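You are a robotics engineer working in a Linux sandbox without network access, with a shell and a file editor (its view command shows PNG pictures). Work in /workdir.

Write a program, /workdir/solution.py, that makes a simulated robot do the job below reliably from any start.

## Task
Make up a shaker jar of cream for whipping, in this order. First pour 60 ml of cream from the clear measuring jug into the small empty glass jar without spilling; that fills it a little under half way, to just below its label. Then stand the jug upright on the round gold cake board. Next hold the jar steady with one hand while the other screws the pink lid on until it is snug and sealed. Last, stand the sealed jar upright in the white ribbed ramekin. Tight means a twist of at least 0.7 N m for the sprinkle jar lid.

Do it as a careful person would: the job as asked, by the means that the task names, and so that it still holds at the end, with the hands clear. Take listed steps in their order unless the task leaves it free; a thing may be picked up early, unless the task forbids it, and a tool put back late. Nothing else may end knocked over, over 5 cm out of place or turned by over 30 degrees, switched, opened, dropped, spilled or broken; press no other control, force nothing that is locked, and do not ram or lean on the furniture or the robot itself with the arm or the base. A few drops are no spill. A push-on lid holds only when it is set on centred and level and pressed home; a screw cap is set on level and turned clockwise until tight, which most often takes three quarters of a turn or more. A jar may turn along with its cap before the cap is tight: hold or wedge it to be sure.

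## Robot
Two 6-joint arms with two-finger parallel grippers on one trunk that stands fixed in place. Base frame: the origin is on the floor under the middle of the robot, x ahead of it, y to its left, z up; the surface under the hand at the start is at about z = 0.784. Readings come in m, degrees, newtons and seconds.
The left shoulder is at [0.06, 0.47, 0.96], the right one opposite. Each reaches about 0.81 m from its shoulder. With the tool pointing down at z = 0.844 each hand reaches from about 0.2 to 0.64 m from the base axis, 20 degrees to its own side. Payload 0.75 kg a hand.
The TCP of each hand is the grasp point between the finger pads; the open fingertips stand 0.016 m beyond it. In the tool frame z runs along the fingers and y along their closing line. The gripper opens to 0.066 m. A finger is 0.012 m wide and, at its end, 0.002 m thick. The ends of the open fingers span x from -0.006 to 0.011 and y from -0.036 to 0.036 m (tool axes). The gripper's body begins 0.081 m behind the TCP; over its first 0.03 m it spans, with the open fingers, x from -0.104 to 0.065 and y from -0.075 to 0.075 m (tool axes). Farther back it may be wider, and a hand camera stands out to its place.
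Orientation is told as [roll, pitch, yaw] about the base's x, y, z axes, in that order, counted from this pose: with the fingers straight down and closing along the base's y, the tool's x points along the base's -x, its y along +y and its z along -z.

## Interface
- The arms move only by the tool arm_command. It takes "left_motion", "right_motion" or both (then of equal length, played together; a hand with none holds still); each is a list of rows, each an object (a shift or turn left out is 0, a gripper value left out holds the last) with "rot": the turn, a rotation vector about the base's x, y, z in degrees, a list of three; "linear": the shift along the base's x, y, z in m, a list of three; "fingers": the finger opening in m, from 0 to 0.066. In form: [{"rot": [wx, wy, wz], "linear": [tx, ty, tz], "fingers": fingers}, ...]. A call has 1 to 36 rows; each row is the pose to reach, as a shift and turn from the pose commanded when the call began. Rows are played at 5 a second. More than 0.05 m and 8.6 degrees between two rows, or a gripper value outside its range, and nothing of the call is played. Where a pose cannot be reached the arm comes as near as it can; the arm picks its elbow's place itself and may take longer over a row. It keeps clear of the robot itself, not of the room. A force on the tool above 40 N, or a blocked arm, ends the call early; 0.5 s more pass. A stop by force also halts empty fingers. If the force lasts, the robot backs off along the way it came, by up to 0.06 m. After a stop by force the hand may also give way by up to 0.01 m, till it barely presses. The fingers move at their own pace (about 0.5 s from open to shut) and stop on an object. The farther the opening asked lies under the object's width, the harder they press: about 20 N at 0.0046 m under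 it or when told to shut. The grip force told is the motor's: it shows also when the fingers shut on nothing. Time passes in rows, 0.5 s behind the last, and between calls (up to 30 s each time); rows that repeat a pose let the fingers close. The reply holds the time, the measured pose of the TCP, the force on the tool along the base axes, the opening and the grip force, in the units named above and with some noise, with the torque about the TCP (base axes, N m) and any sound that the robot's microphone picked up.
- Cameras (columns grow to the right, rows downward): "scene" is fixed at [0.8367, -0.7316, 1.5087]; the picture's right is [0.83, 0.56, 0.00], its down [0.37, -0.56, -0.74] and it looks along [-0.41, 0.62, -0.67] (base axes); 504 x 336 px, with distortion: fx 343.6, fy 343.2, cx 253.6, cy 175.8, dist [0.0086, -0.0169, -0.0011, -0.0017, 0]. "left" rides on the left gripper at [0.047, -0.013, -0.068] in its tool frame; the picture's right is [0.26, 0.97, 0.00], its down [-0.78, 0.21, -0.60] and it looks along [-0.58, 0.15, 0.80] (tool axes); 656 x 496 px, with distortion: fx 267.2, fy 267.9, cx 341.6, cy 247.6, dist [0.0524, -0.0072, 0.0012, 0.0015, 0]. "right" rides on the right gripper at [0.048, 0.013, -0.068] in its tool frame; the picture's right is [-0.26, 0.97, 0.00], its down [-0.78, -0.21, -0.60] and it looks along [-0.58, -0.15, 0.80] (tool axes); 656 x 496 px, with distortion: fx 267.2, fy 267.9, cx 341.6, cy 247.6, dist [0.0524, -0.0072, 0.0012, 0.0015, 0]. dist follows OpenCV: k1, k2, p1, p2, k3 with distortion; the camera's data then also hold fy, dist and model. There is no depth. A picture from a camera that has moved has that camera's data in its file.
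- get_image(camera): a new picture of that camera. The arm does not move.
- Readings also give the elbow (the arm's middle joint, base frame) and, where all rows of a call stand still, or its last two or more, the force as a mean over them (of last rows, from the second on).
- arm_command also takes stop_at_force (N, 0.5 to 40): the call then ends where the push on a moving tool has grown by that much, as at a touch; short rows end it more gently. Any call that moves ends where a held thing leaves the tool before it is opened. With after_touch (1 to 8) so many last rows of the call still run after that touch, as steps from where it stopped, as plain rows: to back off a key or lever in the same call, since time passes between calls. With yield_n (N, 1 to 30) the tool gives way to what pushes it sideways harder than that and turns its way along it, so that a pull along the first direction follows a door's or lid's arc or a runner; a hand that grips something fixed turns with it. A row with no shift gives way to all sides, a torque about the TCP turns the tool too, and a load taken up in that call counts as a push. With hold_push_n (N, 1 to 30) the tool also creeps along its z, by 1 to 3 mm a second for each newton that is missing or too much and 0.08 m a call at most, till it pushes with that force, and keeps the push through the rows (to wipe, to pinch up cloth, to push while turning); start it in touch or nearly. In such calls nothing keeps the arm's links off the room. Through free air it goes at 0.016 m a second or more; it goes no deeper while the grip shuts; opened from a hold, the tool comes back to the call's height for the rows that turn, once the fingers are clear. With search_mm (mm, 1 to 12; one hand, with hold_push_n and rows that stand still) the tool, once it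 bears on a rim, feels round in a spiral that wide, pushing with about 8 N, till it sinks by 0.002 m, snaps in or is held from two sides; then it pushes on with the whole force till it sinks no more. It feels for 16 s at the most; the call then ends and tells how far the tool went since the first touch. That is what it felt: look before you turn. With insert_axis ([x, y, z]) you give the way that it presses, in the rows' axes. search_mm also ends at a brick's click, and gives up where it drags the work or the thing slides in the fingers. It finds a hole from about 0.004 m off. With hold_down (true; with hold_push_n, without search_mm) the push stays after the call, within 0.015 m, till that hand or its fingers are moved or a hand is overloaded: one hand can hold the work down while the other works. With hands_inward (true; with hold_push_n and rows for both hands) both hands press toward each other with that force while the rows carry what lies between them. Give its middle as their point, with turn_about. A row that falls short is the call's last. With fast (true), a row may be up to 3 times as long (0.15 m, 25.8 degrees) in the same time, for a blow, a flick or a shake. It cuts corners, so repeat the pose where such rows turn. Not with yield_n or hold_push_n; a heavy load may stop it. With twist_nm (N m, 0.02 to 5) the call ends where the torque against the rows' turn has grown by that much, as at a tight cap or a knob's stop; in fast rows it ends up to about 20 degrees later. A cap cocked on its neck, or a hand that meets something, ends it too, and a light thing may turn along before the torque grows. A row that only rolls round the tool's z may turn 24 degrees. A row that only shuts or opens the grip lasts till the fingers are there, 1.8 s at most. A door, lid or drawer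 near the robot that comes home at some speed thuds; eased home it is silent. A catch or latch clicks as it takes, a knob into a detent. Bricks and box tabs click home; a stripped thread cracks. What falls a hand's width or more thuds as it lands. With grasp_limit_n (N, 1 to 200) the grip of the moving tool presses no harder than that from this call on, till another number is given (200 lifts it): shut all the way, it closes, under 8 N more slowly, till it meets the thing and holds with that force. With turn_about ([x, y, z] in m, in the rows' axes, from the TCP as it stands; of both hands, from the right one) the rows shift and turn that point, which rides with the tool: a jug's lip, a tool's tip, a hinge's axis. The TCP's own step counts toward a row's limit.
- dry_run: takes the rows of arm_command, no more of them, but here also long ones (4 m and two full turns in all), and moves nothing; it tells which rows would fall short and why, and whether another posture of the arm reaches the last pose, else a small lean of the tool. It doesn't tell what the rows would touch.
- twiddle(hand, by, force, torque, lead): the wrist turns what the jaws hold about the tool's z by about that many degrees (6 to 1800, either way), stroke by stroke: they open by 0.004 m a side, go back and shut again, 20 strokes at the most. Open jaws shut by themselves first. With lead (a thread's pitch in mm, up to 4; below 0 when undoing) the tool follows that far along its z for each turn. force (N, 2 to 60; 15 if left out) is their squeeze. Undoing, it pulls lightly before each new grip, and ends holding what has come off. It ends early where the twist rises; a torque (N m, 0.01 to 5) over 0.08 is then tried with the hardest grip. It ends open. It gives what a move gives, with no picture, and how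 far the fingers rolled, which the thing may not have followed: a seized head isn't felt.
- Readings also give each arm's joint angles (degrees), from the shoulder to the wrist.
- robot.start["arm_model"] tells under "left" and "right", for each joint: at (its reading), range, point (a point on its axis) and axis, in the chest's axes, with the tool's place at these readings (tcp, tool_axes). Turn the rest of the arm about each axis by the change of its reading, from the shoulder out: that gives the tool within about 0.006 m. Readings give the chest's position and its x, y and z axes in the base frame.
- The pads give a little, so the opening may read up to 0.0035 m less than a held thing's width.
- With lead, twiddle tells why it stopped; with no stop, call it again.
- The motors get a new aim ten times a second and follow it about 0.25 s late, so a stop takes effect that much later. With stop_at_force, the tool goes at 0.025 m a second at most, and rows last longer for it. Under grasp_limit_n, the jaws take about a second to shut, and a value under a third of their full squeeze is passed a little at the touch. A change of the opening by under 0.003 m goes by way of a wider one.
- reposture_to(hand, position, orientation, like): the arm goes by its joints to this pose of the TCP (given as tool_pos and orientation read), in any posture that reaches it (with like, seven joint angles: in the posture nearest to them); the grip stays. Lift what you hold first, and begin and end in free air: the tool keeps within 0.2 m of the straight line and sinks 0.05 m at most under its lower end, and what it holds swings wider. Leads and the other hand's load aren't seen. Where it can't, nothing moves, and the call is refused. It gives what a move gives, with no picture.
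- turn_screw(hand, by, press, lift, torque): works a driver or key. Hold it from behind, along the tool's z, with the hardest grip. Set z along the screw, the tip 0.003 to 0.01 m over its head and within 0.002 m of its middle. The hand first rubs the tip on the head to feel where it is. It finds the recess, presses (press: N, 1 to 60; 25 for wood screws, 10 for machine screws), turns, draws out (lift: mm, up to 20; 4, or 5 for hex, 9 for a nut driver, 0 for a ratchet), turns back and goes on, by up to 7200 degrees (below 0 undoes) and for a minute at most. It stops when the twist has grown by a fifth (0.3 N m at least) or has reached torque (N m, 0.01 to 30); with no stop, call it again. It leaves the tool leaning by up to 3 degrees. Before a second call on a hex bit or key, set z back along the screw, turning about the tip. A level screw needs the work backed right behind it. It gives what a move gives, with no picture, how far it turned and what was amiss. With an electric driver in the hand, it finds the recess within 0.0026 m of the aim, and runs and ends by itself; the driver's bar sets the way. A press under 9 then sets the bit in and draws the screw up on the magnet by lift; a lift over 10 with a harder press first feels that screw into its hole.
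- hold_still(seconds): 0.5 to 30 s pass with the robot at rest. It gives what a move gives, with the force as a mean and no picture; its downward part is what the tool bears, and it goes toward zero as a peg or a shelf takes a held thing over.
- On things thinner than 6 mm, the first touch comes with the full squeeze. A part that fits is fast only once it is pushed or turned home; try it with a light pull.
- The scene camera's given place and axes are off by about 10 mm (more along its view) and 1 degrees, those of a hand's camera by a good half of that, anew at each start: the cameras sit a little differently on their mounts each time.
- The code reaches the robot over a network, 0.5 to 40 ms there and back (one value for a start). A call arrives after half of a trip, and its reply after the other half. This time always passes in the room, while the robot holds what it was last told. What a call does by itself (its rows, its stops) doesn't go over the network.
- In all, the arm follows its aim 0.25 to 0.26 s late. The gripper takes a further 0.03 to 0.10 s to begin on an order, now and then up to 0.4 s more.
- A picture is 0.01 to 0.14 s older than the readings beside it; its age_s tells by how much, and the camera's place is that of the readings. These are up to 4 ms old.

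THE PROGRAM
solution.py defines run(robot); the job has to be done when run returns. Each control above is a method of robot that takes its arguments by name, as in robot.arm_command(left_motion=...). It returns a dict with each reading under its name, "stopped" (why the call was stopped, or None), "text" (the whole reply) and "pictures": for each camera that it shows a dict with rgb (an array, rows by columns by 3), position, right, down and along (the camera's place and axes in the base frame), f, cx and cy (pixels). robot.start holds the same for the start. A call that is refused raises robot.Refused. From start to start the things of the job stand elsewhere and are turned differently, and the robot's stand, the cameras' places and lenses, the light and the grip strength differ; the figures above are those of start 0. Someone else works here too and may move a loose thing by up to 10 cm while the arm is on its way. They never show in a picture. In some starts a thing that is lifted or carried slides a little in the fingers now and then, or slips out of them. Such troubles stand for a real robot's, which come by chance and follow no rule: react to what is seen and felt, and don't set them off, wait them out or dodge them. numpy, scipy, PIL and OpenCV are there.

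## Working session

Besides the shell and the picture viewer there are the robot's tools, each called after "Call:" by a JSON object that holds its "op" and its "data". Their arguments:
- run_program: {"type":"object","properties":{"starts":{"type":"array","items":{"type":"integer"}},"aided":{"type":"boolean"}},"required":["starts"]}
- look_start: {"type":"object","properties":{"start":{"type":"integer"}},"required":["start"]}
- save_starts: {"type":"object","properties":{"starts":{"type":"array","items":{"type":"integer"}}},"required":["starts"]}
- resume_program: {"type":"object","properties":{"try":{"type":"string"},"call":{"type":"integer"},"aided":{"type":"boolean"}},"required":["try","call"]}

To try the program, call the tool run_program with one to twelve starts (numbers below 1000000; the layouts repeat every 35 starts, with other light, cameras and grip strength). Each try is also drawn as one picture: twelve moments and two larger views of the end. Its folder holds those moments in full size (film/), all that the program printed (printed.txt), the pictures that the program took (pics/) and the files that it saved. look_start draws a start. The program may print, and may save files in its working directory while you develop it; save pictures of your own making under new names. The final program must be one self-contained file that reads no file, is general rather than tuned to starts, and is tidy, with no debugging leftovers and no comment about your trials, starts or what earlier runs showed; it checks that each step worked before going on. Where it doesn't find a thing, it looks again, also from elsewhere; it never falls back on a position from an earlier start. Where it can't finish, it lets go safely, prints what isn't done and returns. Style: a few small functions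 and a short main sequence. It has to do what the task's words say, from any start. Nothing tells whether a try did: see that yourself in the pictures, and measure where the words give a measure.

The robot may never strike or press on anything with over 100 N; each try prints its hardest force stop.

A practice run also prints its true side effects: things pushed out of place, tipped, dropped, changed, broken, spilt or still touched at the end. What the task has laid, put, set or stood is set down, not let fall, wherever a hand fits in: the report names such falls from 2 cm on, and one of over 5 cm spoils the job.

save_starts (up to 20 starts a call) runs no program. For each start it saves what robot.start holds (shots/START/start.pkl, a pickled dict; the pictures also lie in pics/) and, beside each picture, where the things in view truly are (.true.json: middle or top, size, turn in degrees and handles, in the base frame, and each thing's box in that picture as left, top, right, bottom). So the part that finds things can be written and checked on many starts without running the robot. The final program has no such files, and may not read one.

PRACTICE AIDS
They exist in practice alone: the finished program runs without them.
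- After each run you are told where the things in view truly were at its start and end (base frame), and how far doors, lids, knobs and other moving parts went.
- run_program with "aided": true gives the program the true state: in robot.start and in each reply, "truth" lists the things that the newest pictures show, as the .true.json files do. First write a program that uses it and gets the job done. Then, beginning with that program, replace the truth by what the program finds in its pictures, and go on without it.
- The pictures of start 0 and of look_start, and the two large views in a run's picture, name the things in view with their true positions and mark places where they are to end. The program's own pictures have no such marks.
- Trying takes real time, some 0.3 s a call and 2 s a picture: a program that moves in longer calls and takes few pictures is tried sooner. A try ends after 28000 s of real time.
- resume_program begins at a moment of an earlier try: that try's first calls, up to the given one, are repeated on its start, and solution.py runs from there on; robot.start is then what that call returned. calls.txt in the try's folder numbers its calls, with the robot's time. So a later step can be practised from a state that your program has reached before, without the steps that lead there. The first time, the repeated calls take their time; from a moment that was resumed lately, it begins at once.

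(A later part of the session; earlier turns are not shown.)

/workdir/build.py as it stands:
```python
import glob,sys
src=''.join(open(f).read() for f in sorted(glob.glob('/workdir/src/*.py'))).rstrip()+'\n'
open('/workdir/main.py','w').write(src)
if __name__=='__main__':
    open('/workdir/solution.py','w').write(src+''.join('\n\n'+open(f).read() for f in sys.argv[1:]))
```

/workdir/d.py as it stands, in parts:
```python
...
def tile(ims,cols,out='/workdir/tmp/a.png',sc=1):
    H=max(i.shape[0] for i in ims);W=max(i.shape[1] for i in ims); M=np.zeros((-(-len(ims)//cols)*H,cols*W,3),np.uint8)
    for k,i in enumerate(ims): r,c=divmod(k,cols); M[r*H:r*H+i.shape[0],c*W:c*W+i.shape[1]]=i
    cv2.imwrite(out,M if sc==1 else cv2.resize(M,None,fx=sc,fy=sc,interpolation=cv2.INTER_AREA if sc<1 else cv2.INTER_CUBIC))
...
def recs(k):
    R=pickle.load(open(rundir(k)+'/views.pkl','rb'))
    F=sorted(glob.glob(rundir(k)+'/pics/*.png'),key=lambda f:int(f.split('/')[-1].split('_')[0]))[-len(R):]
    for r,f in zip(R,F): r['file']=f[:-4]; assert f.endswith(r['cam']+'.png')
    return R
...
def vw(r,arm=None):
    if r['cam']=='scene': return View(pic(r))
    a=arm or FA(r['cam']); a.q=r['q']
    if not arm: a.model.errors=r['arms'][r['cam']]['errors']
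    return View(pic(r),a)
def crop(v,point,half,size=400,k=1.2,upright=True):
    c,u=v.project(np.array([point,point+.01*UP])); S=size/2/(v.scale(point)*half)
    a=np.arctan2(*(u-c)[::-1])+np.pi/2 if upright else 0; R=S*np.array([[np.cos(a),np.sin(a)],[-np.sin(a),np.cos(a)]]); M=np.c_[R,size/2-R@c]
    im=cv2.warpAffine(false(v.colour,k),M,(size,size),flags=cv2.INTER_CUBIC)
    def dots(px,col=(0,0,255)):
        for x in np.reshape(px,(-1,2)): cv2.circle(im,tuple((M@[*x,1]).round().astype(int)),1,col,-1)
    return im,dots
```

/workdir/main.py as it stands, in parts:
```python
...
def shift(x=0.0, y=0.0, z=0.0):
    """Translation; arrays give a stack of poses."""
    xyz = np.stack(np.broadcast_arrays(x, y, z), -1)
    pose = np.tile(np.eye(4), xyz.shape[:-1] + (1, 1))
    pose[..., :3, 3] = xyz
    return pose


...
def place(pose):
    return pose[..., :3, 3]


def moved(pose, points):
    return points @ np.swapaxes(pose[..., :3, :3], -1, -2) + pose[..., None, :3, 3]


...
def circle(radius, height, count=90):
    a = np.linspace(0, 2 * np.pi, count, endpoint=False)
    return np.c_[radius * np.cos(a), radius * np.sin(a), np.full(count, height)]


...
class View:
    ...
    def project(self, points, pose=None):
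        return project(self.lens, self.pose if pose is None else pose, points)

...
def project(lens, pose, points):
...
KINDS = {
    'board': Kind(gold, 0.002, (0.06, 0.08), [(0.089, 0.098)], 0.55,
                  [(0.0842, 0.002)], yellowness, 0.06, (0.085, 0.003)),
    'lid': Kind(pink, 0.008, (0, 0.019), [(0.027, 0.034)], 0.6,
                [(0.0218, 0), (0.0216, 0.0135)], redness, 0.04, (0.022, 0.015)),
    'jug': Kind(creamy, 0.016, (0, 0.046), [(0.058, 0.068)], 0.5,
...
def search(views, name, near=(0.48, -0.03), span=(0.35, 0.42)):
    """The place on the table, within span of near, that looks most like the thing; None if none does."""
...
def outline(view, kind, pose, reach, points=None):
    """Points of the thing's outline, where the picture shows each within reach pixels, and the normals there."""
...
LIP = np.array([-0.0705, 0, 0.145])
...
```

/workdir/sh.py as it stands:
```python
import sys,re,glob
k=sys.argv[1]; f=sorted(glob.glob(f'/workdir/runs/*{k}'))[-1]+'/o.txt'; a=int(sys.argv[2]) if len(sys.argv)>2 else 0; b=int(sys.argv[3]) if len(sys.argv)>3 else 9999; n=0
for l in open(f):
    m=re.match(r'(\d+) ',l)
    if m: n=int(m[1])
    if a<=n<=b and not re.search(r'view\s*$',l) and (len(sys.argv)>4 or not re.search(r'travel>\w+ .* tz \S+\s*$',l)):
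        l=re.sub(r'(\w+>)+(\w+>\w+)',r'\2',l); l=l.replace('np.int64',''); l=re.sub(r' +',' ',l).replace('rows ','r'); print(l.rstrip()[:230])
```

View /workdir/tmp/a.png

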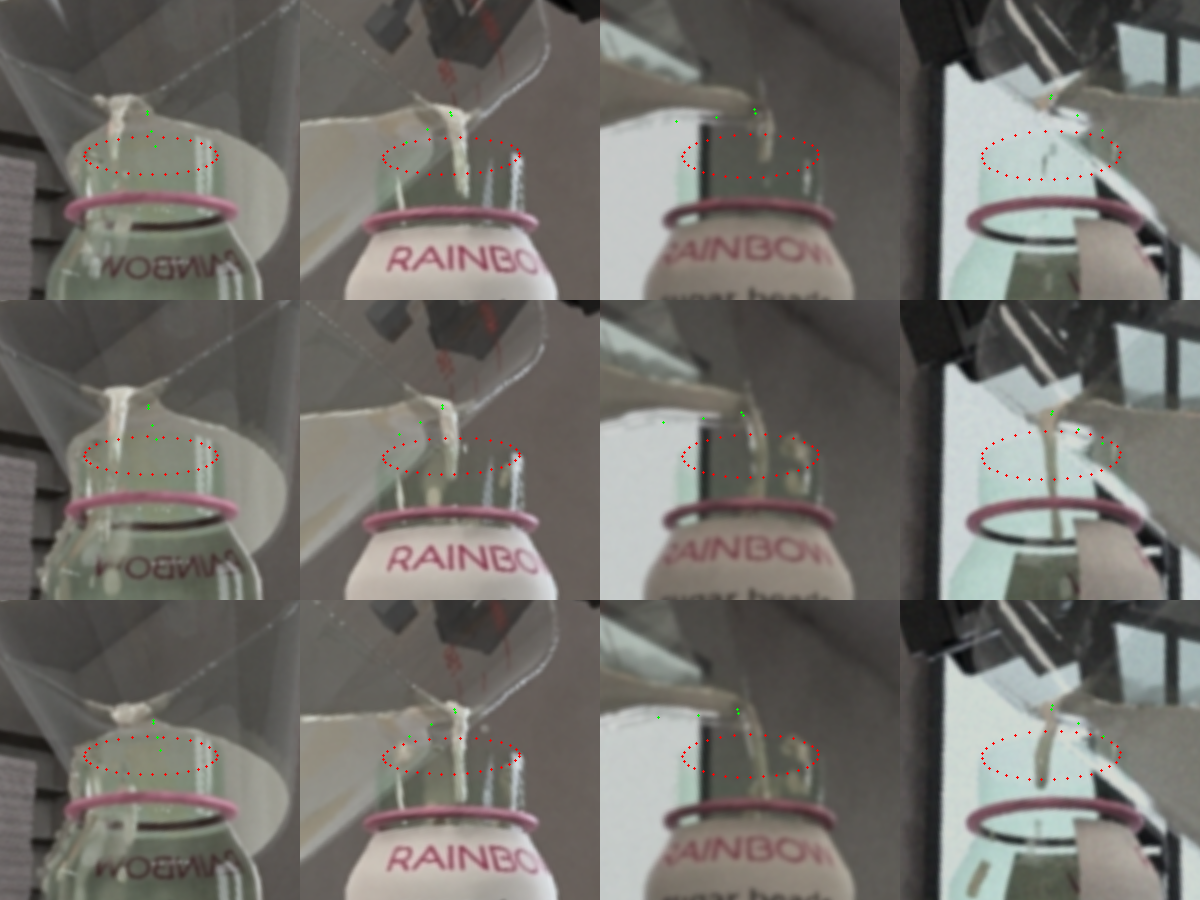

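```bash
cd /workdir && python sh.py 019_start0 195 345 | grep "FIT jug\|TROUB\|PLAN\|tilt_jug\|set_fing" | sed 's/ q6 [-0-9]*//; s/ tz [-0-9.]*//' | cut -c1-170 | head -32; cat > t15b.py <<'E'
from d import *
ims=[]
for k in sys.argv[1:]:
    R=recs(k)
    for r,n in zip(R,R[1:]):
        a=n['arms']['right']
        if 'check' in r['tag'] and a['load']=='jug':
            pose=r['arms']['right']['pose']@np.linalg.inv(a['grip'])
            v=vw(r)
            im,dots=crop(v,place(pose@shift(-.03,0,.08)),.11,360)
            sh=partial(cream_points,r['cream'])
            dots(v.project(moved(pose,sh(pose))),(255,0,0)); dots(outline(v,KINDS['jug'],pose,6,sh(pose))[1],(0,0,255)); dots(v.project(moved(pose,np.r_[circle(.06,.145,40),LIP[None]])),(0,255,0))
            ims.append(im)
tile(ims,4)
E
python t15b.py 019_start0
```

```text
196 267.7 r grasp>set_fingers r2 p [ 440. -266.4 94.6] gap 4.9 20N jug(358,-248,72 y-21 t0)
 FIT jug (92, 92) [ 0.4 -0. -1.3 -1.2 -0.4 1. ] ~jug(360.4,-247.3,88.6 y-21.2 t1.4)
 PLAN jug right -1 ['HANDLE0'] [ 346. -243.1]->[509.7 -23.5] turn -19 h27 r20
 FIT jug (92, 92) [ 0.3 -0. -0.9 2.3 1. 0.3] ~jug(520.3,-34.9,85.8 y-40.6 t1.0)
209 294.5 r pour_cream>tilt_jug r36 p [541.2 -34.5 209.8] gap 4.3 20N ~jug(507.3,-23.7,132.2 y-38.3 t51.6) jug(506,-27,131 y-38 t52)
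210 295.8 r pour_cream>tilt_jug r4 p [538.5 -32.7 211.7] gap 4.3 20N ~jug(506.4,-23.3,133.2 y-38.4 t53.3) jug(505,-27,132 y-38 t53)
 FIT jug (49, 50) [-0.2 -0.3 -0. 0.9 -0.8 -0.6] ~jug(510.2,-23.1,147.2 y-39.8 t54.3)
222 313.5 r fill>tilt_jug r8 p [531.8 -25.5 224.1] gap 4.1 21N ~jug(505.7,-19.5,143.5 y-40.3 t57.4) jug(504,-22,143 y-41 t57)
224 315.8 r fill>tilt_jug r8 p [524.8 -19.5 222.7] gap 4.1 20N ~jug(501.9,-17.4,140.9 y-39.2 t60.8) jug(500,-20,140 y-40 t61)
226 317.2 r fill>tilt_jug r4 p [523.6 -19. 229.4] gap 4.1 21N ~jug(502.0,-16.9,147.3 y-40.0 t61.4) jug(500,-19,147 y-40 t61)
228 318.6 r fill>tilt_jug r4 p [522.2 -17.5 229.5] gap 4.1 21N ~jug(501.1,-16.2,147.2 y-39.6 t62.1) jug(499,-19,146 y-40 t62)
230 320.0 r fill>tilt_jug r4 p [523.5 -18.9 229.7] gap 4.1 20N ~jug(502.7,-17.5,147.4 y-40.3 t62.3) jug(501,-20,147 y-41 t62)
232 321.5 r fill>tilt_jug r4 p [520.8 -16.1 231.8] gap 4.1 20N ~jug(501.2,-15.5,149.2 y-40.2 t63.2) jug(499,-18,149 y-41 t63)
234 322.9 r fill>tilt_jug r4 p [520.8 -16.9 232.9] gap 4.1 19N ~jug(501.1,-16.4,150.3 y-40.1 t63.2) jug(499,-19,150 y-41 t63)
236 324.4 r fill>tilt_jug r4 p [519.5 -15.7 235.2] gap 4.1 20N ~jug(500.7,-15.8,152.4 y-40.5 t63.9) jug(498,-18,152 y-41 t64)
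238 325.8 r fill>tilt_jug r4 p [516.8 -13.2 235.1] gap 4.1 20N ~jug(498.4,-13.7,152.2 y-40.1 t64.4) jug(496,-16,152 y-41 t64)
TROUBLE the jar is not where it was @ far_wall>confirm
240 327.2 r fill>tilt_jug r4 p [522.8 -18.2 231.1] gap 4.1 20N ~jug(501.0,-15.2,149.0 y-40.8 t61.1) jug(499,-17,148 y-41 t61)
242 332.6 r fill>tilt_jug r12 p [550.1 -41.9 212.9] gap 4.1 20N ~jug(514.2,-28.5,137.1 y-39.6 t48.3) jug(512,-30,136 y-40 t48)
 PLAN jug right -1 [] [548.3 -56.8]->[ 360. -100.] turn 31 h120 r20
 FIT jug (46, 46) [ 0.1 -0.2 0.4 -1.1 -0. 0.3] ~jug(375.0,-101.8,197.4 y-8.9 t1.3)
272 401.0 r let_go>set_fingers r2 p [ 456.8 -103.4 95.8] gap 34.0 0N ~jug(375.1,-102.5,74.1 y-8.9 t0.7) jug(370,-106,72 y-9 t0)
 FIT jug (511, 539) [ 0. 0. 0. -0.4 1.6 0. ] ~jug(372.3,-103.4,72.5 y0.0 t0.0)
TROUBLE no way to pour @ pour_cream>best
 FIT jug (439, 454) [ 0. 0. 0. -1. -1. 0.] ~jug(372.4,-103.4,72.5 y0.0 t0.0)
 PLAN jug right -1 ['HANDLE0'] [ 357.7 -103.4]->[509.9 -23.3] turn -32 h27 r20
318 471.4 r grasp>set_fingers r2 p [ 368.9 -469.7 392.2] gap 34.0 0N
 FIT jug (92, 92) [ 0. 0. 0. -0.4 0.1 1. ] ~jug(371.8,-105.4,73.5 y-8.5 t0.0)
 FIT jug (92, 92) [ 0. 0. 0. -0.5 0.1 0.9] ~jug(371.7,-105.3,73.4 y-8.5 t0.0)
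329 489.9 r grasp>set_fingers r2 p [ 454.2 -106.3 93.4] gap 4.9 20N
 FIT jug (87, 92) [-0.1 -2.8 -1.6 5.9 1.3 -0.3] ~jug(372.0,-106.8,80.9 y-8.5 t3.1)
 PLAN jug right -1 ['HANDLE0'] [ 357.7 -103.4]->[509.9 -23.3] turn -32 h27 r20
```

View /workdir/tmp/a.png

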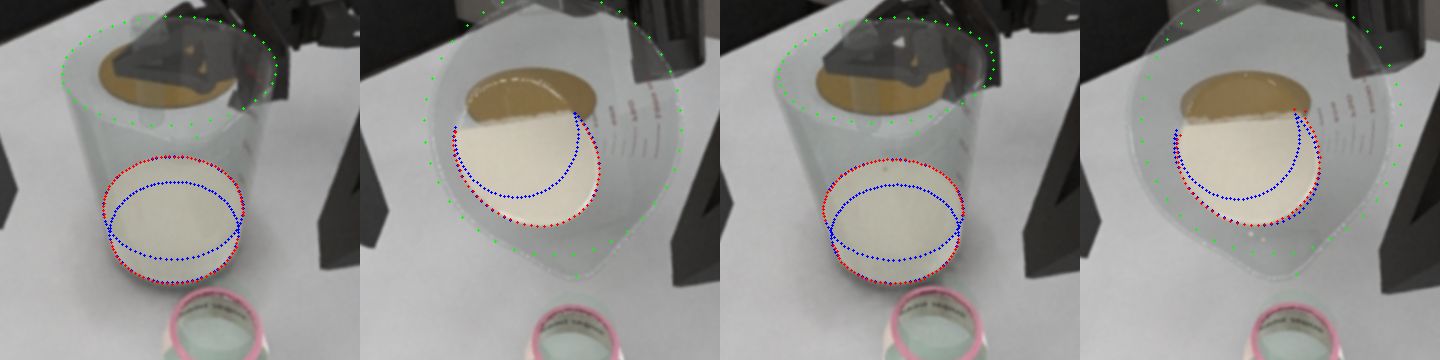

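```bash
cd /workdir && python sh.py 019_start0 328 348 | grep -v "FIT jar" | sed 's/ q6 [-0-9]*//; s/ tz [-0-9.]*//' | cut -c1-190; cat > slide.py <<'E'
import sys,re,numpy as np
# believed minus true position of the load after each arm call: jumps show slides
for k in sys.argv[1:]:
    last=None;out=[]
    for l in open(f'/workdir/runs/{k}/o.txt'):
        if 'FIT' in l and last and last[0] in l: last=None
        m=re.match(r'(\d+) .*~(\w+)\(([-\d.]+),([-\d.]+),([-\d.]+) y([-\d.]+) t([-\d.]+)\)',l)
        if not m: continue
        n=m[2].replace('shaker','jar'); t=re.search(r' '+n+r'\(([-\d.]+),([-\d.]+),([-\d.]+) y([-\d.]+) t([-\d.]+)\)',l)
        if not t: continue
        d=np.array(t.groups(),float)-np.array(m.groups()[2:],float)
        if last and last[0]==m[2] and np.linalg.norm((d-last[1])[:3])>3.5: out.append(f"{m[1]}:{m[2]} {l.split()[3].split('>')[-1]} {(d-last[1]).round().astype(int).tolist()}")
        last=m[2],d
    print(k,*out,sep=' | ')
E
python slide.py 019_start{0,6,11,27,34} 017_start{0,2,6,11,27,34}
```

```text
328 488.8 r grasp>glide r9 p [ 454.2 -106.3 93.3] gap 34.0 0N
329 489.9 r grasp>set_fingers r2 p [ 454.2 -106.3 93.4] gap 4.9 20N
330 492.2 r pick_up>glide r8 p [ 452.5 -106.3 110.3] gap 5.1 20N ~jug(371.1,-107.9,87.4 y-8.1 t1.2) jug(370,-108,75 y-8 t2)
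331 493.5 r pick_up>settle r4 p [ 454.4 -106.3 110.9] gap 5.1 20N ~jug(372.6,-106.8,89.6 y-8.8 t0.2) jug(371,-107,77 y-9 t1)
 FIT jug (87, 92) [-0.1 -2.8 -1.6 5.9 1.3 -0.3] ~jug(372.0,-106.8,80.9 y-8.5 t3.1)
335 498.0 l travel>jump r0 p [403.9 110.9 263.9] gap 65.9 0N jug(371,-107,77 y-8 t1)
337 500.5 pour_cream>view jug(370,-107,77 y-8 t1)
 PLAN jug right -1 ['HANDLE0'] [ 357.7 -103.4]->[509.9 -23.3] turn -32 h27 r20
339 505.1 r pour_cream>carry r20 p [591.8 -74.3 119. ] gap 5.1 20N ~jug(519.4,-32.7,92.2 y-39.8 t0.8) jug(517,-34,88 y-40 t4)
340 506.2 check>view jug(518,-34,88 y-40 t4)
 FIT jug (92, 92) [-0. 1. -0.1 2.9 1. -0.3] ~jug(517.9,-33.0,89.7 y-39.8 t1.8)
342 514.0 r pour_cream>tilt_jug r36 p [541.9 -31.5 218.8] gap 4.3 20N ~jug(510.1,-25.1,135.1 y-39.5 t51.6) jug(507,-27,138 y-40 t52)
343 515.3 r pour_cream>tilt_jug r4 p [538.5 -28.6 221.4] gap 4.3 20N ~jug(508.8,-23.5,136.9 y-39.9 t53.2) jug(506,-25,140 y-40 t53)
344 516.9 r pour_cream>settle r4 p [537.8 -26.7 235. ] gap 4.3 20N ~jug(508.9,-21.1,150.2 y-40.2 t53.3) jug(506,-22,153 y-41 t53)
345 518.3 r pour_cream>settle r4 p [537.7 -28.5 231.9] gap 4.3 20N ~jug(509.3,-23.8,146.9 y-40.3 t54.0) jug(506,-25,150 y-41 t54)
346 519.8 r pour_cream>settle r4 p [537.6 -28.6 230. ] gap 4.3 20N ~jug(508.8,-24.2,145.1 y-39.7 t53.9) jug(506,-26,148 y-40 t54)
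347 521.1 r pour_cream>settle r4 p [537.8 -27.5 229.7] gap 4.3 20N ~jug(509.5,-22.9,144.7 y-39.9 t54.0) jug(506,-24,147 y-40 t54)
348 522.1 check>view jug(506,-24,148 y-40 t54)
019_start0 | 99:jug glide [-4, 0, 4, 0, -3]
019_start6 | 260:jug carry [1, -4, 0, 0, 1]
019_start11
019_start27 | 191:jug set_fingers [1, 4, -1, 0, -4] | 406:lid set_fingers [1, 3, -2, 0, -5] | 610:shaker set_fingers [2, -5, -2, 0, -7]
019_start34
017_start0 | 97:jug glide [-4, 1, 5, 0, -5]
017_start2
017_start6
017_start11
017_start27
017_start34
```

```bash
cd /workdir && wc -l src/* && cat build.py ed.py && cat src/a_geometry.py src/b_view.py
```

```text
  144 src/a_geometry.py
   57 src/b_view.py
  214 src/c_find.py
   76 src/d_calib.py
  183 src/e_arm.py
  124 src/f_plan.py
  125 src/g_look.py
  200 src/h_move.py
  113 src/i_pour.py
  103 src/j_screw.py
   40 src/k_main.py
 1379 total
import glob,sys
src=''.join(open(f).read() for f in sorted(glob.glob('/workdir/src/*.py'))).rstrip()+'\n'
open('/workdir/main.py','w').write(src)
if __name__=='__main__':
    open('/workdir/solution.py','w').write(src+''.join('\n\n'+open(f).read() for f in sys.argv[1:]))
import glob
def rep(a,b):
    hits=[f for f in glob.glob('/workdir/src/*.py')+['/workdir/dbg.py'] if a in open(f).read()]
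    assert len(hits)==1 and open(hits[0]).read().count(a)==1,(hits,a)
    s=open(hits[0]).read(); open(hits[0],'w').write(s.replace(a,b))
def fn(name,new):
    """replace top-level or method def"""
    import re
    hits=[]
    for f in glob.glob('/workdir/src/*.py'):
        s=open(f).read()
        for m in re.finditer(r'^( *)def '+name+r'\(.*\n(?:(?:\1 .*\n|\n)*\1 .*\n)',s,re.M): hits.append((f,s,m))
    assert len(hits)==1,(name,len(hits))
    f,s,m=hits[0]; new=new.strip('\n')
    open(f,'w').write(s[:m.start()]+new+'\n'+s[m.end():] if new else s[:m.start()]+s[m.end():].lstrip('\n'))
"""Make up a shaker jar of cream: pour, park the jug, screw the lid on, stand the jar in the ramekin.

Lengths are in metres and angles in degrees. Poses are 4 x 4 matrices in the base frame.
"""
import itertools
from collections import namedtuple
from contextlib import contextmanager
from functools import partial

import cv2
import numpy as np
from scipy.optimize import brentq, least_squares
from scipy.spatial.distance import cdist
from scipy.spatial.transform import Rotation

TABLE = 0.784
UP = np.array([0.0, 0.0, 1.0])


class Trouble(Exception):
    """A step did not go as planned and has to be taken up afresh."""


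# ---------------------------------------------------------------- geometry

def turn(axis, angle):
    """Rotation about the x, y or z axis; an array of angles gives a stack of poses."""
    a = np.radians(angle)
    i, j = {'x': (1, 2), 'y': (2, 0), 'z': (0, 1)}[axis]
    pose = np.tile(np.eye(4), np.shape(a) + (1, 1))
    pose[..., i, i] = pose[..., j, j] = np.cos(a)
    pose[..., j, i], pose[..., i, j] = np.sin(a), -np.sin(a)
    return pose


def shift(x=0.0, y=0.0, z=0.0):
    """Translation; arrays give a stack of poses."""
    xyz = np.stack(np.broadcast_arrays(x, y, z), -1)
    pose = np.tile(np.eye(4), xyz.shape[:-1] + (1, 1))
    pose[..., :3, 3] = xyz
    return pose


def nudge(rotation, offset):
    """Pose made of a rotation vector and a translation."""
    pose = shift(*offset)
    pose[:3, :3] = cv2.Rodrigues(np.radians(np.asarray(rotation, float)))[0]
    return pose


def on_table(xy, yaw=0.0, height=0.0):
    return shift(xy[0], xy[1], TABLE + height) @ turn('z', yaw)


def lifted(pose, height):
    """The pose moved straight up or down to that height above the table."""
    return shift(z=TABLE + height - pose[..., 2, 3]) @ pose


def pointing(dip):
    """Tool attitude: fingers along +x and dipping below the level, the hand camera underneath."""
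    return turn('y', 90 + dip)


def place(pose):
    return pose[..., :3, 3]


def moved(pose, points):
    return points @ np.swapaxes(pose[..., :3, :3], -1, -2) + pose[..., None, :3, 3]


def length(vector):
    return np.linalg.norm(vector, axis=-1)


def bearing(vector):
    return np.degrees(np.arctan2(vector[..., 1], vector[..., 0]))


def wrap(angle):
    return (angle + 180) % 360 - 180


def rotation_between(a, b):
    """Rotation vector, in base axes, that turns pose a into pose b."""
    return Rotation.from_matrix(b[..., :3, :3] @ np.swapaxes(a[..., :3, :3], -1, -2)).as_rotvec(degrees=True)


def line(a, b, step=0.012, swing=3.0):
    """Poses on the straight way from a to b, without a."""
    rotation, offset = rotation_between(a, b), place(b) - place(a)
    count = int(max(length(offset) / step, length(rotation) / swing)) + 1
    part = np.arange(1, count + 1)[:, None] / count
    poses = shift(*(place(a) + part * offset).T)
    poses[:, :3, :3] = Rotation.from_rotvec(part * rotation, degrees=True).as_matrix() @ a[:3, :3]
    return poses


def route(*poses, **pace):
    return np.concatenate([line(a, b, **pace) for a, b in zip(poses, poses[1:])])


def circle(radius, height, count=90):
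    a = np.linspace(0, 2 * np.pi, count, endpoint=False)
    return np.c_[radius * np.cos(a), radius * np.sin(a), np.full(count, height)]


# ---------------------------------------------------------------- kinematics

SHOULDER = {'left': np.array([0.06, 0.47, 0.96]), 'right': np.array([0.06, -0.47, 0.96])}
JOINT_SIGNS = {'left': np.array([-1, 1, 1, -1, 1, -1]), 'right': np.ones(6)}
UPPER_ARM, FOREARM, HAND, ELBOW_BEND = 0.30585, 0.300, 0.1997, 11.227
JOINT_LOW = np.array([-120, -100, 28, -175, -105, -175])
JOINT_HIGH = np.array([120, 70, 165, 175, 126, 175])


def limbs(side, q):
    """Poses of the elbow, the wrist and the tool for joint angles q (one set or a stack)."""
    q = np.moveaxis(np.asarray(q, float), -1, 0)
    elbow = shift(*SHOULDER[side]) @ turn('z', q[0]) @ turn('y', q[1] + ELBOW_BEND) @ shift(z=UPPER_ARM)
    wrist = elbow @ turn('y', q[2] - ELBOW_BEND) @ shift(z=FOREARM)
    return elbow, wrist, wrist @ turn('z', q[3]) @ turn('y', q[4]) @ turn('z', q[5]) @ shift(z=HAND)


def forward(side, q):
    return limbs(side, q)[2]


def inverse(side, pose, bend):
    """Joint angles for tool poses, with the wrist bent the way of the sign bend; NaN if out of reach."""
    wrist = place(pose) - HAND * pose[..., :3, 2] - SHOULDER[side]
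    span = length(wrist)
    span = np.where((span > 0.05) & (span < UPPER_ARM + FOREARM - 0.003), span, np.nan)
    lean = np.arctan2(length(wrist[..., :2]), wrist[..., 2])
    upper = np.degrees(lean - np.arccos((UPPER_ARM**2 + span**2 - FOREARM**2) / (2 * UPPER_ARM * span)))
    fore = np.degrees(lean + np.arccos((FOREARM**2 + span**2 - UPPER_ARM**2) / (2 * FOREARM * span)))
    m = turn('y', -fore) @ turn('z', -bearing(wrist)) @ pose
    hand = np.degrees([np.arctan2(bend * m[..., 1, 2], bend * m[..., 0, 2]),
                       bend * np.arccos(np.clip(m[..., 2, 2], -1, 1)),
                       np.arctan2(bend * m[..., 2, 1], -bend * m[..., 2, 0])])
    return np.stack([bearing(wrist), upper - ELBOW_BEND, fore - upper + ELBOW_BEND, *hand], -1)


# ---------------------------------------------------------------- pictures

class View:
    """A picture with the pose of its camera.

    Its colours are told relative to the table, as brightness, red minus green and green minus blue.
    """

    def __init__(self, picture, arm=None):
        self.lens = [picture[key] for key in ('f', 'fy', 'cx', 'cy')] + list(picture['dist'][:4])
        u, _, v = np.linalg.svd(np.array([picture['right'], picture['down'], picture['along']]).T)
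        self.told = shift(*picture['position'])
        self.told[:3, :3] = u @ v
        self.arm, self.q = arm, arm.q if arm else None
        self.pose = arm.model.camera(self.q, self.told) if arm else self.told
        rgb = cv2.GaussianBlur(picture['rgb'].astype(np.float32), (0, 0), 0.7)
        red, green, blue = cv2.split(rgb / self.table_colour(rgb))
        self.colour = np.dstack([(red + green + blue) / 3, red - green, green - blue])
        dark = (self.colour[..., 0] < 0.38) & (np.abs(self.colour[..., 1:]).max(2) < 0.07)
        dark = cv2.morphologyEx(dark.astype(np.float32), cv2.MORPH_OPEN, np.ones((3, 3)))
        self.hidden = cv2.dilate(dark, np.ones((5, 5)))

    def table_colour(self, rgb):
        x, y = np.meshgrid(np.arange(0.22, 0.72, 0.01), np.arange(-0.45, 0.3, 0.01))
        seen = sample(rgb, self.project(np.dstack([x, y, 0 * x + TABLE])))
        seen = seen[np.isfinite(seen).all(-1)]
        if len(seen) < 50:
            seen = rgb[::8, ::8].reshape(-1, 3)
        light = seen.mean(1) + 1
        table = light > 0.72 * np.percentile(light, 85)
        return (np.median(seen[table] / light[table, None], 0) * np.median(light[table]) + 1).astype(np.float32)

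    def project(self, points, pose=None):
        return project(self.lens, self.pose if pose is None else pose, points)

    def scale(self, point):
        """Pixels to the metre at that point."""
        return self.lens[0] / length(point - place(self.pose))


def project(lens, pose, points):
    fx, fy, cx, cy, k1, k2, p1, p2 = lens
    seen = (points - pose[..., None, :3, 3]) @ pose[..., :3, :3]
    depth = np.maximum(seen[..., 2], 0.4 * length(seen[..., :2]) + 1e-6)
    x, y = seen[..., 0] / depth, seen[..., 1] / depth
    r = x * x + y * y
    gain = 1 + k1 * r + k2 * r * r
    return np.stack([fx * (x * gain + 2 * p1 * x * y + p2 * (r + 2 * x * x)) + cx,
                     fy * (y * gain + p1 * (r + 2 * y * y) + 2 * p2 * x * y) + cy], -1)


def sample(image, pixels):
    """Values of an image at a table of pixel positions; NaN outside it."""
    return cv2.remap(image, pixels.astype(np.float32), None, cv2.INTER_LINEAR,
                     borderMode=cv2.BORDER_CONSTANT, borderValue=(np.nan,) * 4)
```

```bash
cd /workdir && cat src/c_find.py src/d_calib.py
```

```text
def ramp(value, low, high):
    return np.clip((value - low) / (high - low), 0, 1)


def gold(light, red, yellow):
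    return np.minimum(ramp(yellow, 0.12, 0.2), ramp(red, -0.02, 0.02))


def pink(light, red, yellow):
    return np.minimum(ramp(red, 0.03, 0.16), ramp(-yellow, -0.03, 0.01))


def rosy(light, red, yellow):
    return ramp(red - np.maximum(yellow, 0), -0.04, 0.14)


def creamy(light, red, yellow):
    return np.minimum(ramp(yellow - np.maximum(red, 0), 0.015, 0.05), ramp(-red, -0.08, -0.05)) * ramp(light, 0.5, 0.7)


def chalky(light, red, yellow):
    return np.where((np.abs(red) > 0.06) | (yellow > 0.1), 0.5, ramp(light, 0.62, 1.02))


def brightness(light, red, yellow):
    return light


def redness(light, red, yellow):
    return red


def yellowness(light, red, yellow):
    return yellow


def pale_yellowness(light, red, yellow):
    return 0.1 * light + np.minimum(yellow, np.maximum(0.3 - yellow, 0))


class Kind:
    """What a round thing looks like.

    It shows its tint in the band of radii mark, at the given height, and not in the bands blank.
    Its outline is that of the circles (radius, height), and the value of edge falls by step or more across it.
    """

    def __init__(self, tint, height, mark, blank, match, circles, edge, step, size, thin=False):
        self.tint, self.height, self.mark, self.blank, self.match = tint, height, mark, blank, match
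        self.points = np.concatenate([circle(*c) for c in circles])
        self.edge, self.step, self.thin = edge, step, thin
        self.radius, self.top = size


KINDS = {
    'board': Kind(gold, 0.002, (0.06, 0.08), [(0.089, 0.098)], 0.55,
                  [(0.0842, 0.002)], yellowness, 0.06, (0.085, 0.003)),
    'lid': Kind(pink, 0.008, (0, 0.019), [(0.027, 0.034)], 0.6,
                [(0.0218, 0), (0.0216, 0.0135)], redness, 0.04, (0.022, 0.015)),
    'jug': Kind(creamy, 0.016, (0, 0.046), [(0.058, 0.068)], 0.5,
                [(0.0485, 0.003), (0.0503, 0.030)], pale_yellowness, 0.015, (0.061, 0.146)),
    'jar': Kind(rosy, 0.0755, (0.0188, 0.022), [(0.008, 0.014), (0.027, 0.031)], 0.33,
                [(0.0204, 0.0755)], redness, 0.03, (0.026, 0.094), thin=True),
    'shaker': Kind(pink, 0.088, (0, 0.019), [(0.029, 0.036)], 0.55,
                   [(0.0214, 0.0748), (0.0216, 0.095)], redness, 0.04, (0.026, 0.098)),
    'ramekin': Kind(chalky, 0.046, (0.041, 0.046), [(0.018, 0.036)], 0.4,
                    [(0.0431, 0.0455)], brightness, 0.03, (0.045, 0.046), thin=True),
}


def from_above(views, height, centre, span, step):
    """A grid of places round centre, and each view's colours at them at that height."""
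    ticks = [middle + np.arange(-half, half, step) for middle, half in zip(centre, np.broadcast_to(span, 2))]
    grid = np.dstack(np.meshgrid(*ticks, [TABLE + height]))
    layers = []
    for view in views:
        pixels = view.project(grid)
        layers.append(np.where(sample(view.hidden, pixels)[..., None] == 0, sample(view.colour, pixels), np.nan))
    return grid[..., :2], np.array(layers)


def search(views, name, near=(0.48, -0.03), span=(0.35, 0.42)):
    """The place on the table, within span of near, that looks most like the thing; None if none does."""
    kind = KINDS[name]
    step, rim = min(0.003, (kind.mark[1] - kind.mark[0]) / 2), kind.blank[-1][1] + 0.01
    grid, layers = from_above(views, kind.height, near, np.add(span, rim), step)
    tint = kind.tint(*np.moveaxis(layers, -1, 0))
    total, seen = np.nansum(tint, 0).astype(np.float32), np.isfinite(tint).sum(0).astype(np.float32)
    ticks = np.arange(-int(rim / step), int(rim / step) + 1) * step
    radius = np.hypot(*np.meshgrid(ticks, ticks))

    def band_mean(band):
        kernel = ((radius >= band[0]) & (radius <= band[1])).astype(np.float32)
        kernel /= kernel.sum()
        return cv2.filter2D(total, -1, kernel) / np.maximum(cv2.filter2D(seen, -1, kernel), 0.55 + 0.15 * len(views))

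    match = band_mean(kind.mark) - np.max([band_mean(band) for band in kind.blank], 0)
    match[(np.abs(grid - near) > span).any(-1)] = 0
    best = np.unravel_index(match.argmax(), match.shape)
    return grid[best] if match[best] > kind.match else None


def outline(view, kind, pose, reach, points=None):
    """Points of the thing's outline, where the picture shows each within reach pixels, and the normals there."""
    points = kind.points if points is None else points
    pixels = view.project(moved(pose, points))
    order = cv2.convexHull(pixels.astype(np.float32), returnPoints=False)[:, 0]
    pixels = pixels[order]
    normals = (np.roll(pixels, -1, 0) - np.roll(pixels, 1, 0))[:, ::-1] * (1, -1)
    normals *= np.sign(np.sum((pixels - pixels.mean(0)) * normals)) / (length(normals)[:, None] + 1e-9)
    apart = max(4, int(4 * 0.0045 * view.scale(place(pose) + kind.height * UP))) if kind.thin else 4
    offsets = np.arange(-4 * reach - apart, 4 * reach + apart + 1) / 4
    profile = kind.edge(*cv2.split(sample(view.colour, pixels[:, None] + normals[:, None] * offsets[:, None])))
    inside, middle, outside = profile[:, :-2 * apart], profile[:, apart:-apart], profile[:, 2 * apart:]
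    strength = np.nan_to_num(middle - (inside + outside) / 2 if kind.thin else inside - outside, nan=-1)
    strength = cv2.blur(strength, (apart // 2 * 2 - 1, 1))
    found = pixels + normals * offsets[apart + strength.argmax(1), None]
    good = (strength.max(1) > kind.step) & (sample(view.hidden, found[None])[0] == 0)
    lens = place(np.linalg.inv(pose) @ view.pose)
    if kind.thin and lens[2] < kind.height:
        good &= points[order, :2] @ lens[:2] > kind.radius**2
    return points[order][good], found[good], normals[good]


def tempered(miss):
    """A miss, in units of its noise, that counts for little more once it is plainly too large."""
    return miss / (1 + miss**2) ** 0.35


def fit_outline(views, name, pose, pivot, spread, shape=None, share=0.11):
    """Refine a thing's pose by its outline; None unless well over that share of the outline fits.

    It may turn about and shift along the axes of the pose pivot by about spread.
    If its outline depends on its pose, shape gives the points for a pose.
    """
    kind, x = KINDS[name], np.zeros(6)
    held = np.linalg.inv(pivot) @ pose

    def posed(x):
        return pivot @ nudge(*np.split(x * spread, 2)) @ held

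    def misses(x):
        return np.concatenate([np.sum((view.project(moved(posed(x), points)) - pixels) * normals, 1)
                               for view, (points, pixels, normals) in zip(views, edges)])

    for slack, noise in ((0.008, 4), (0.005, 2.5), (0.003, 1.5), (0.002, 1)):
        points = shape(posed(x)) if shape else None
        edges = [outline(view, kind, posed(x), int(slack * view.scale(place(pose))) + 2, points) for view in views]
        x = least_squares(lambda x: np.r_[tempered(misses(x) / noise), 2 * x / noise], x, ftol=1e-4).x
    fit_outline.last = int(np.sum(np.abs(misses(x)) < 1.5)), len(misses(x)), x * spread
    return posed(x) if np.sum(np.abs(misses(x)) < 1.5) > 10 + share * 90 * len(views) else None


CREAM, PORTION = 207e-6, 60e-6
JAR_FLOOR, JAR_AREA = 0.002, np.pi * 0.024**2
JUG_FLOOR, JUG_BRIM = circle(0.0485, 0.003), circle(0.058, 0.145)


def cream_points(volume, pose):
    """The corners of that volume of cream in a jug with that pose, in the jug's axes."""
    rise, out = np.meshgrid(np.arange(0.5, 60) / 60, np.sqrt(np.arange(0.5, 12) / 12))
    wall = JUG_FLOOR + rise[..., None, None] * (JUG_BRIM - JUG_FLOOR)
    heights = (wall * np.stack([out, out, np.ones_like(out)], -1)[:, :, None]) @ pose[2, :3]
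    shares = np.pi * length(wall[..., :2])**2 * 0.142 / heights.size
    level = brentq(lambda z: np.sum(shares * ramp(z - heights, -0.0012, 0.0012)) - volume, -0.2, 0.2)
    wet = (level - JUG_FLOOR @ pose[2, :3]) / np.maximum((JUG_BRIM - JUG_FLOOR) @ pose[2, :3], 1e-3)
    return np.r_[JUG_FLOOR[wet > 0], (JUG_FLOOR + np.minimum(wet, 1)[:, None] * (JUG_BRIM - JUG_FLOOR))[wet > 0]]


HANDLE_LINE = np.array([(0.066, 0.132), (0.072, 0.132), (0.078, 0.1315), (0.084, 0.130), (0.090, 0.126), (0.094, 0.120)]
                       + [(0.0928 + 0.032 * height, height) for height in np.arange(0.112, 0.03, -0.007)])


def handle_match(view, poses):
    """For each pose of the jug, how well the picture shows both edges of its handle there."""
    spine = np.insert(HANDLE_LINE, 1, 0, 1)
    along = np.gradient(spine, axis=0)
    along /= length(along)[:, None]
    middle = view.project(moved(poses, spine))
    run, wide, thick = (view.project(moved(poses, spine + offset)) - middle
                        for offset in (0.005 * along, (0, 0.011, 0), 0.005 * np.cross(along, (0, 1, 0))))
    normal = run[..., ::-1] * (1, -1) / (length(run)[..., None] + 1e-9)
    half = np.hypot(np.sum(wide * normal, -1), np.sum(thick * normal, -1))[..., None]
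    shade = np.where(view.hidden > 0, np.nan, view.colour @ np.float32((1, 1, 0)))
    steps = [sample(shade, middle + way * normal * (half + 1.2)) - sample(shade, middle + way * normal * (half - 1.2))
             for way in (1, -1)]
    steps = np.clip(np.nan_to_num(steps), -0.02, 0.04)
    return (steps.min(0) + steps.mean(0)).mean(1) / 0.08


def table_map(views, spots):
    """Places on the table that are well clear of its edges, and posts (x, y, radius, top) for all else on it."""
    step = 0.005
    grid, layers = from_above(views, 0.025, (0.52, 0.05), (0.4, 0.6), step)
    plain = (layers[..., 0] > 0.75) & (np.abs(layers[..., 1:]).max(-1) < 0.025)
    bare = (plain.sum(0) > 0.3 * np.isfinite(layers[..., 0]).sum(0)).astype(np.uint8)
    _, labels, sizes, _ = cv2.connectedComponentsWithStats(cv2.morphologyEx(bare, cv2.MORPH_OPEN, np.ones((5, 5))))
    top = cv2.findNonZero((labels == 1 + sizes[1:, cv2.CC_STAT_AREA].argmax()).astype(np.uint8))
    table = cv2.fillConvexPoly(np.zeros_like(bare), cv2.convexHull(top), 1)
    taken = cv2.erode(table, np.ones((7, 7))) & (1 - bare)
    for name, spot in spots.items():
        taken[length(grid - spot) < KINDS[name].radius + 0.012] = 0
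    left = grid[cv2.morphologyEx(taken, cv2.MORPH_OPEN, np.ones((5, 5))) > 0]
    cells, posts = left, []
    while len(left):
        near = length(left - left[0]) < 0.06
        middle = left[near].mean(0)
        bulky = np.sum(length(cells - middle) < 0.08) * step**2 > 0.004
        posts.append([*middle, length(left[near] - middle).max() + step / 2, 0.1 if bulky else 0.06])
        left = left[~near]
    inner = cv2.erode(table, np.ones((21, 21)), borderValue=0) > 0
    return grid[::6, ::6][inner[::6, ::6]], np.reshape(posts, (-1, 4))


# ---------------------------------------------------------------- calibration

class Model:
    """How an arm differs from its readings: camera turn and shift, joint offsets and shoulder shift."""

    SPREAD = np.r_[[0.25] * 3, [0.005] * 3, [0.4] * 3, [2.0] * 3, 0.003, 0.002, 0.002]

    def __init__(self, side):
        self.side, self.errors = side, np.zeros(15)

    def limbs(self, q):
        return [shift(*self.errors[12:]) @ pose for pose in limbs(self.side, q + self.errors[6:12])]

    def tool(self, q):
        return self.limbs(q)[2]

    def joints(self, pose, bend):
        return inverse(self.side, shift(*-self.errors[12:]) @ pose, bend) - self.errors[6:12]

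    def camera(self, q, told):
        mount = np.linalg.inv(forward(self.side, q)) @ told
        return self.tool(q) @ shift(*self.errors[3:6]) @ mount @ nudge(self.errors[:3], (0, 0, 0))


def fit_models(views, spots, sightings, noise):
    """Adjust the arm models and the things' places to sightings (view index, name, points, pixels, normals).

    Returns each thing's mean miss in pixels.
    """
    names = sorted({sighting[1] for sighting in sightings})
    models = list({view.arm.model: None for view in views})
    counts = [len(sighting[2]) for sighting in sightings]
    shot = np.repeat([sighting[0] for sighting in sightings], counts)
    thing = np.repeat([names.index(sighting[1]) for sighting in sightings], counts)
    points, pixels, normals = (np.concatenate(column) for column in list(zip(*sightings))[2:])
    owner = np.array([models.index(view.arm.model) for view in views])
    q, told = np.array([view.q for view in views]), np.array([view.told for view in views])
    lens = np.array([view.lens for view in views])[shot].T[..., None]
    poses = told.copy()

    def misses(x):
        for i, model in enumerate(models):
            model.errors = x[15 * i:15 * i + 15] * Model.SPREAD
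            poses[owner == i] = model.camera(q[owner == i], told[owner == i])
        feet = np.insert(x[15 * len(models):].reshape(-1, 2), 2, TABLE, 1)
        shown = project(lens, poses[shot], (points + feet[thing])[:, None])[:, 0]
        miss = np.sum((shown - pixels) * normals, 1) / noise
        return np.r_[tempered(miss), x[:15 * len(models)]]

    guess = np.concatenate([model.errors / Model.SPREAD for model in models] + [spots[name] for name in names])
    x = least_squares(misses, guess, x_scale='jac', ftol=1e-4, max_nfev=15).x
    miss = np.abs(misses(x)[:len(thing)]) * noise
    spots.update(zip(names, x[15 * len(models):].reshape(-1, 2)))
    for view, pose in zip(views, poses):
        view.pose = pose
    return {name: miss[thing == i].mean() for i, name in enumerate(names)}


def calibrate(views, spots):
    """Find the arms' errors from many views: first by the things' middles, then by their outlines."""
    for span, noise in ((0.11, 5.0), (0.03, 3.0)):
        middles = []
        for (i, view), name in itertools.product(enumerate(views), ('board', 'lid', 'jug')):
            spot = search([view], name, spots[name], span)
            if spot is not None:
                middle = np.tile(KINDS[name].height * UP, (2, 1))
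                middles.append((i, name, middle, view.project(moved(on_table(spot), middle)), np.eye(2)))
        fit_models(views, spots, middles, noise)
    spots['jar'] = search(views, 'jar')
    for reach, noise in ((5, 2.0), (3, 1.0), (2, 0.7)):
        edges = [(i, name, *outline(view, KINDS[name], on_table(spots[name]), reach))
                 for i, view in enumerate(views) for name in ('board', 'lid', 'jug', 'jar') if spots[name] is not None]
        miss = fit_models(views, spots, edges, noise)
    return miss
```

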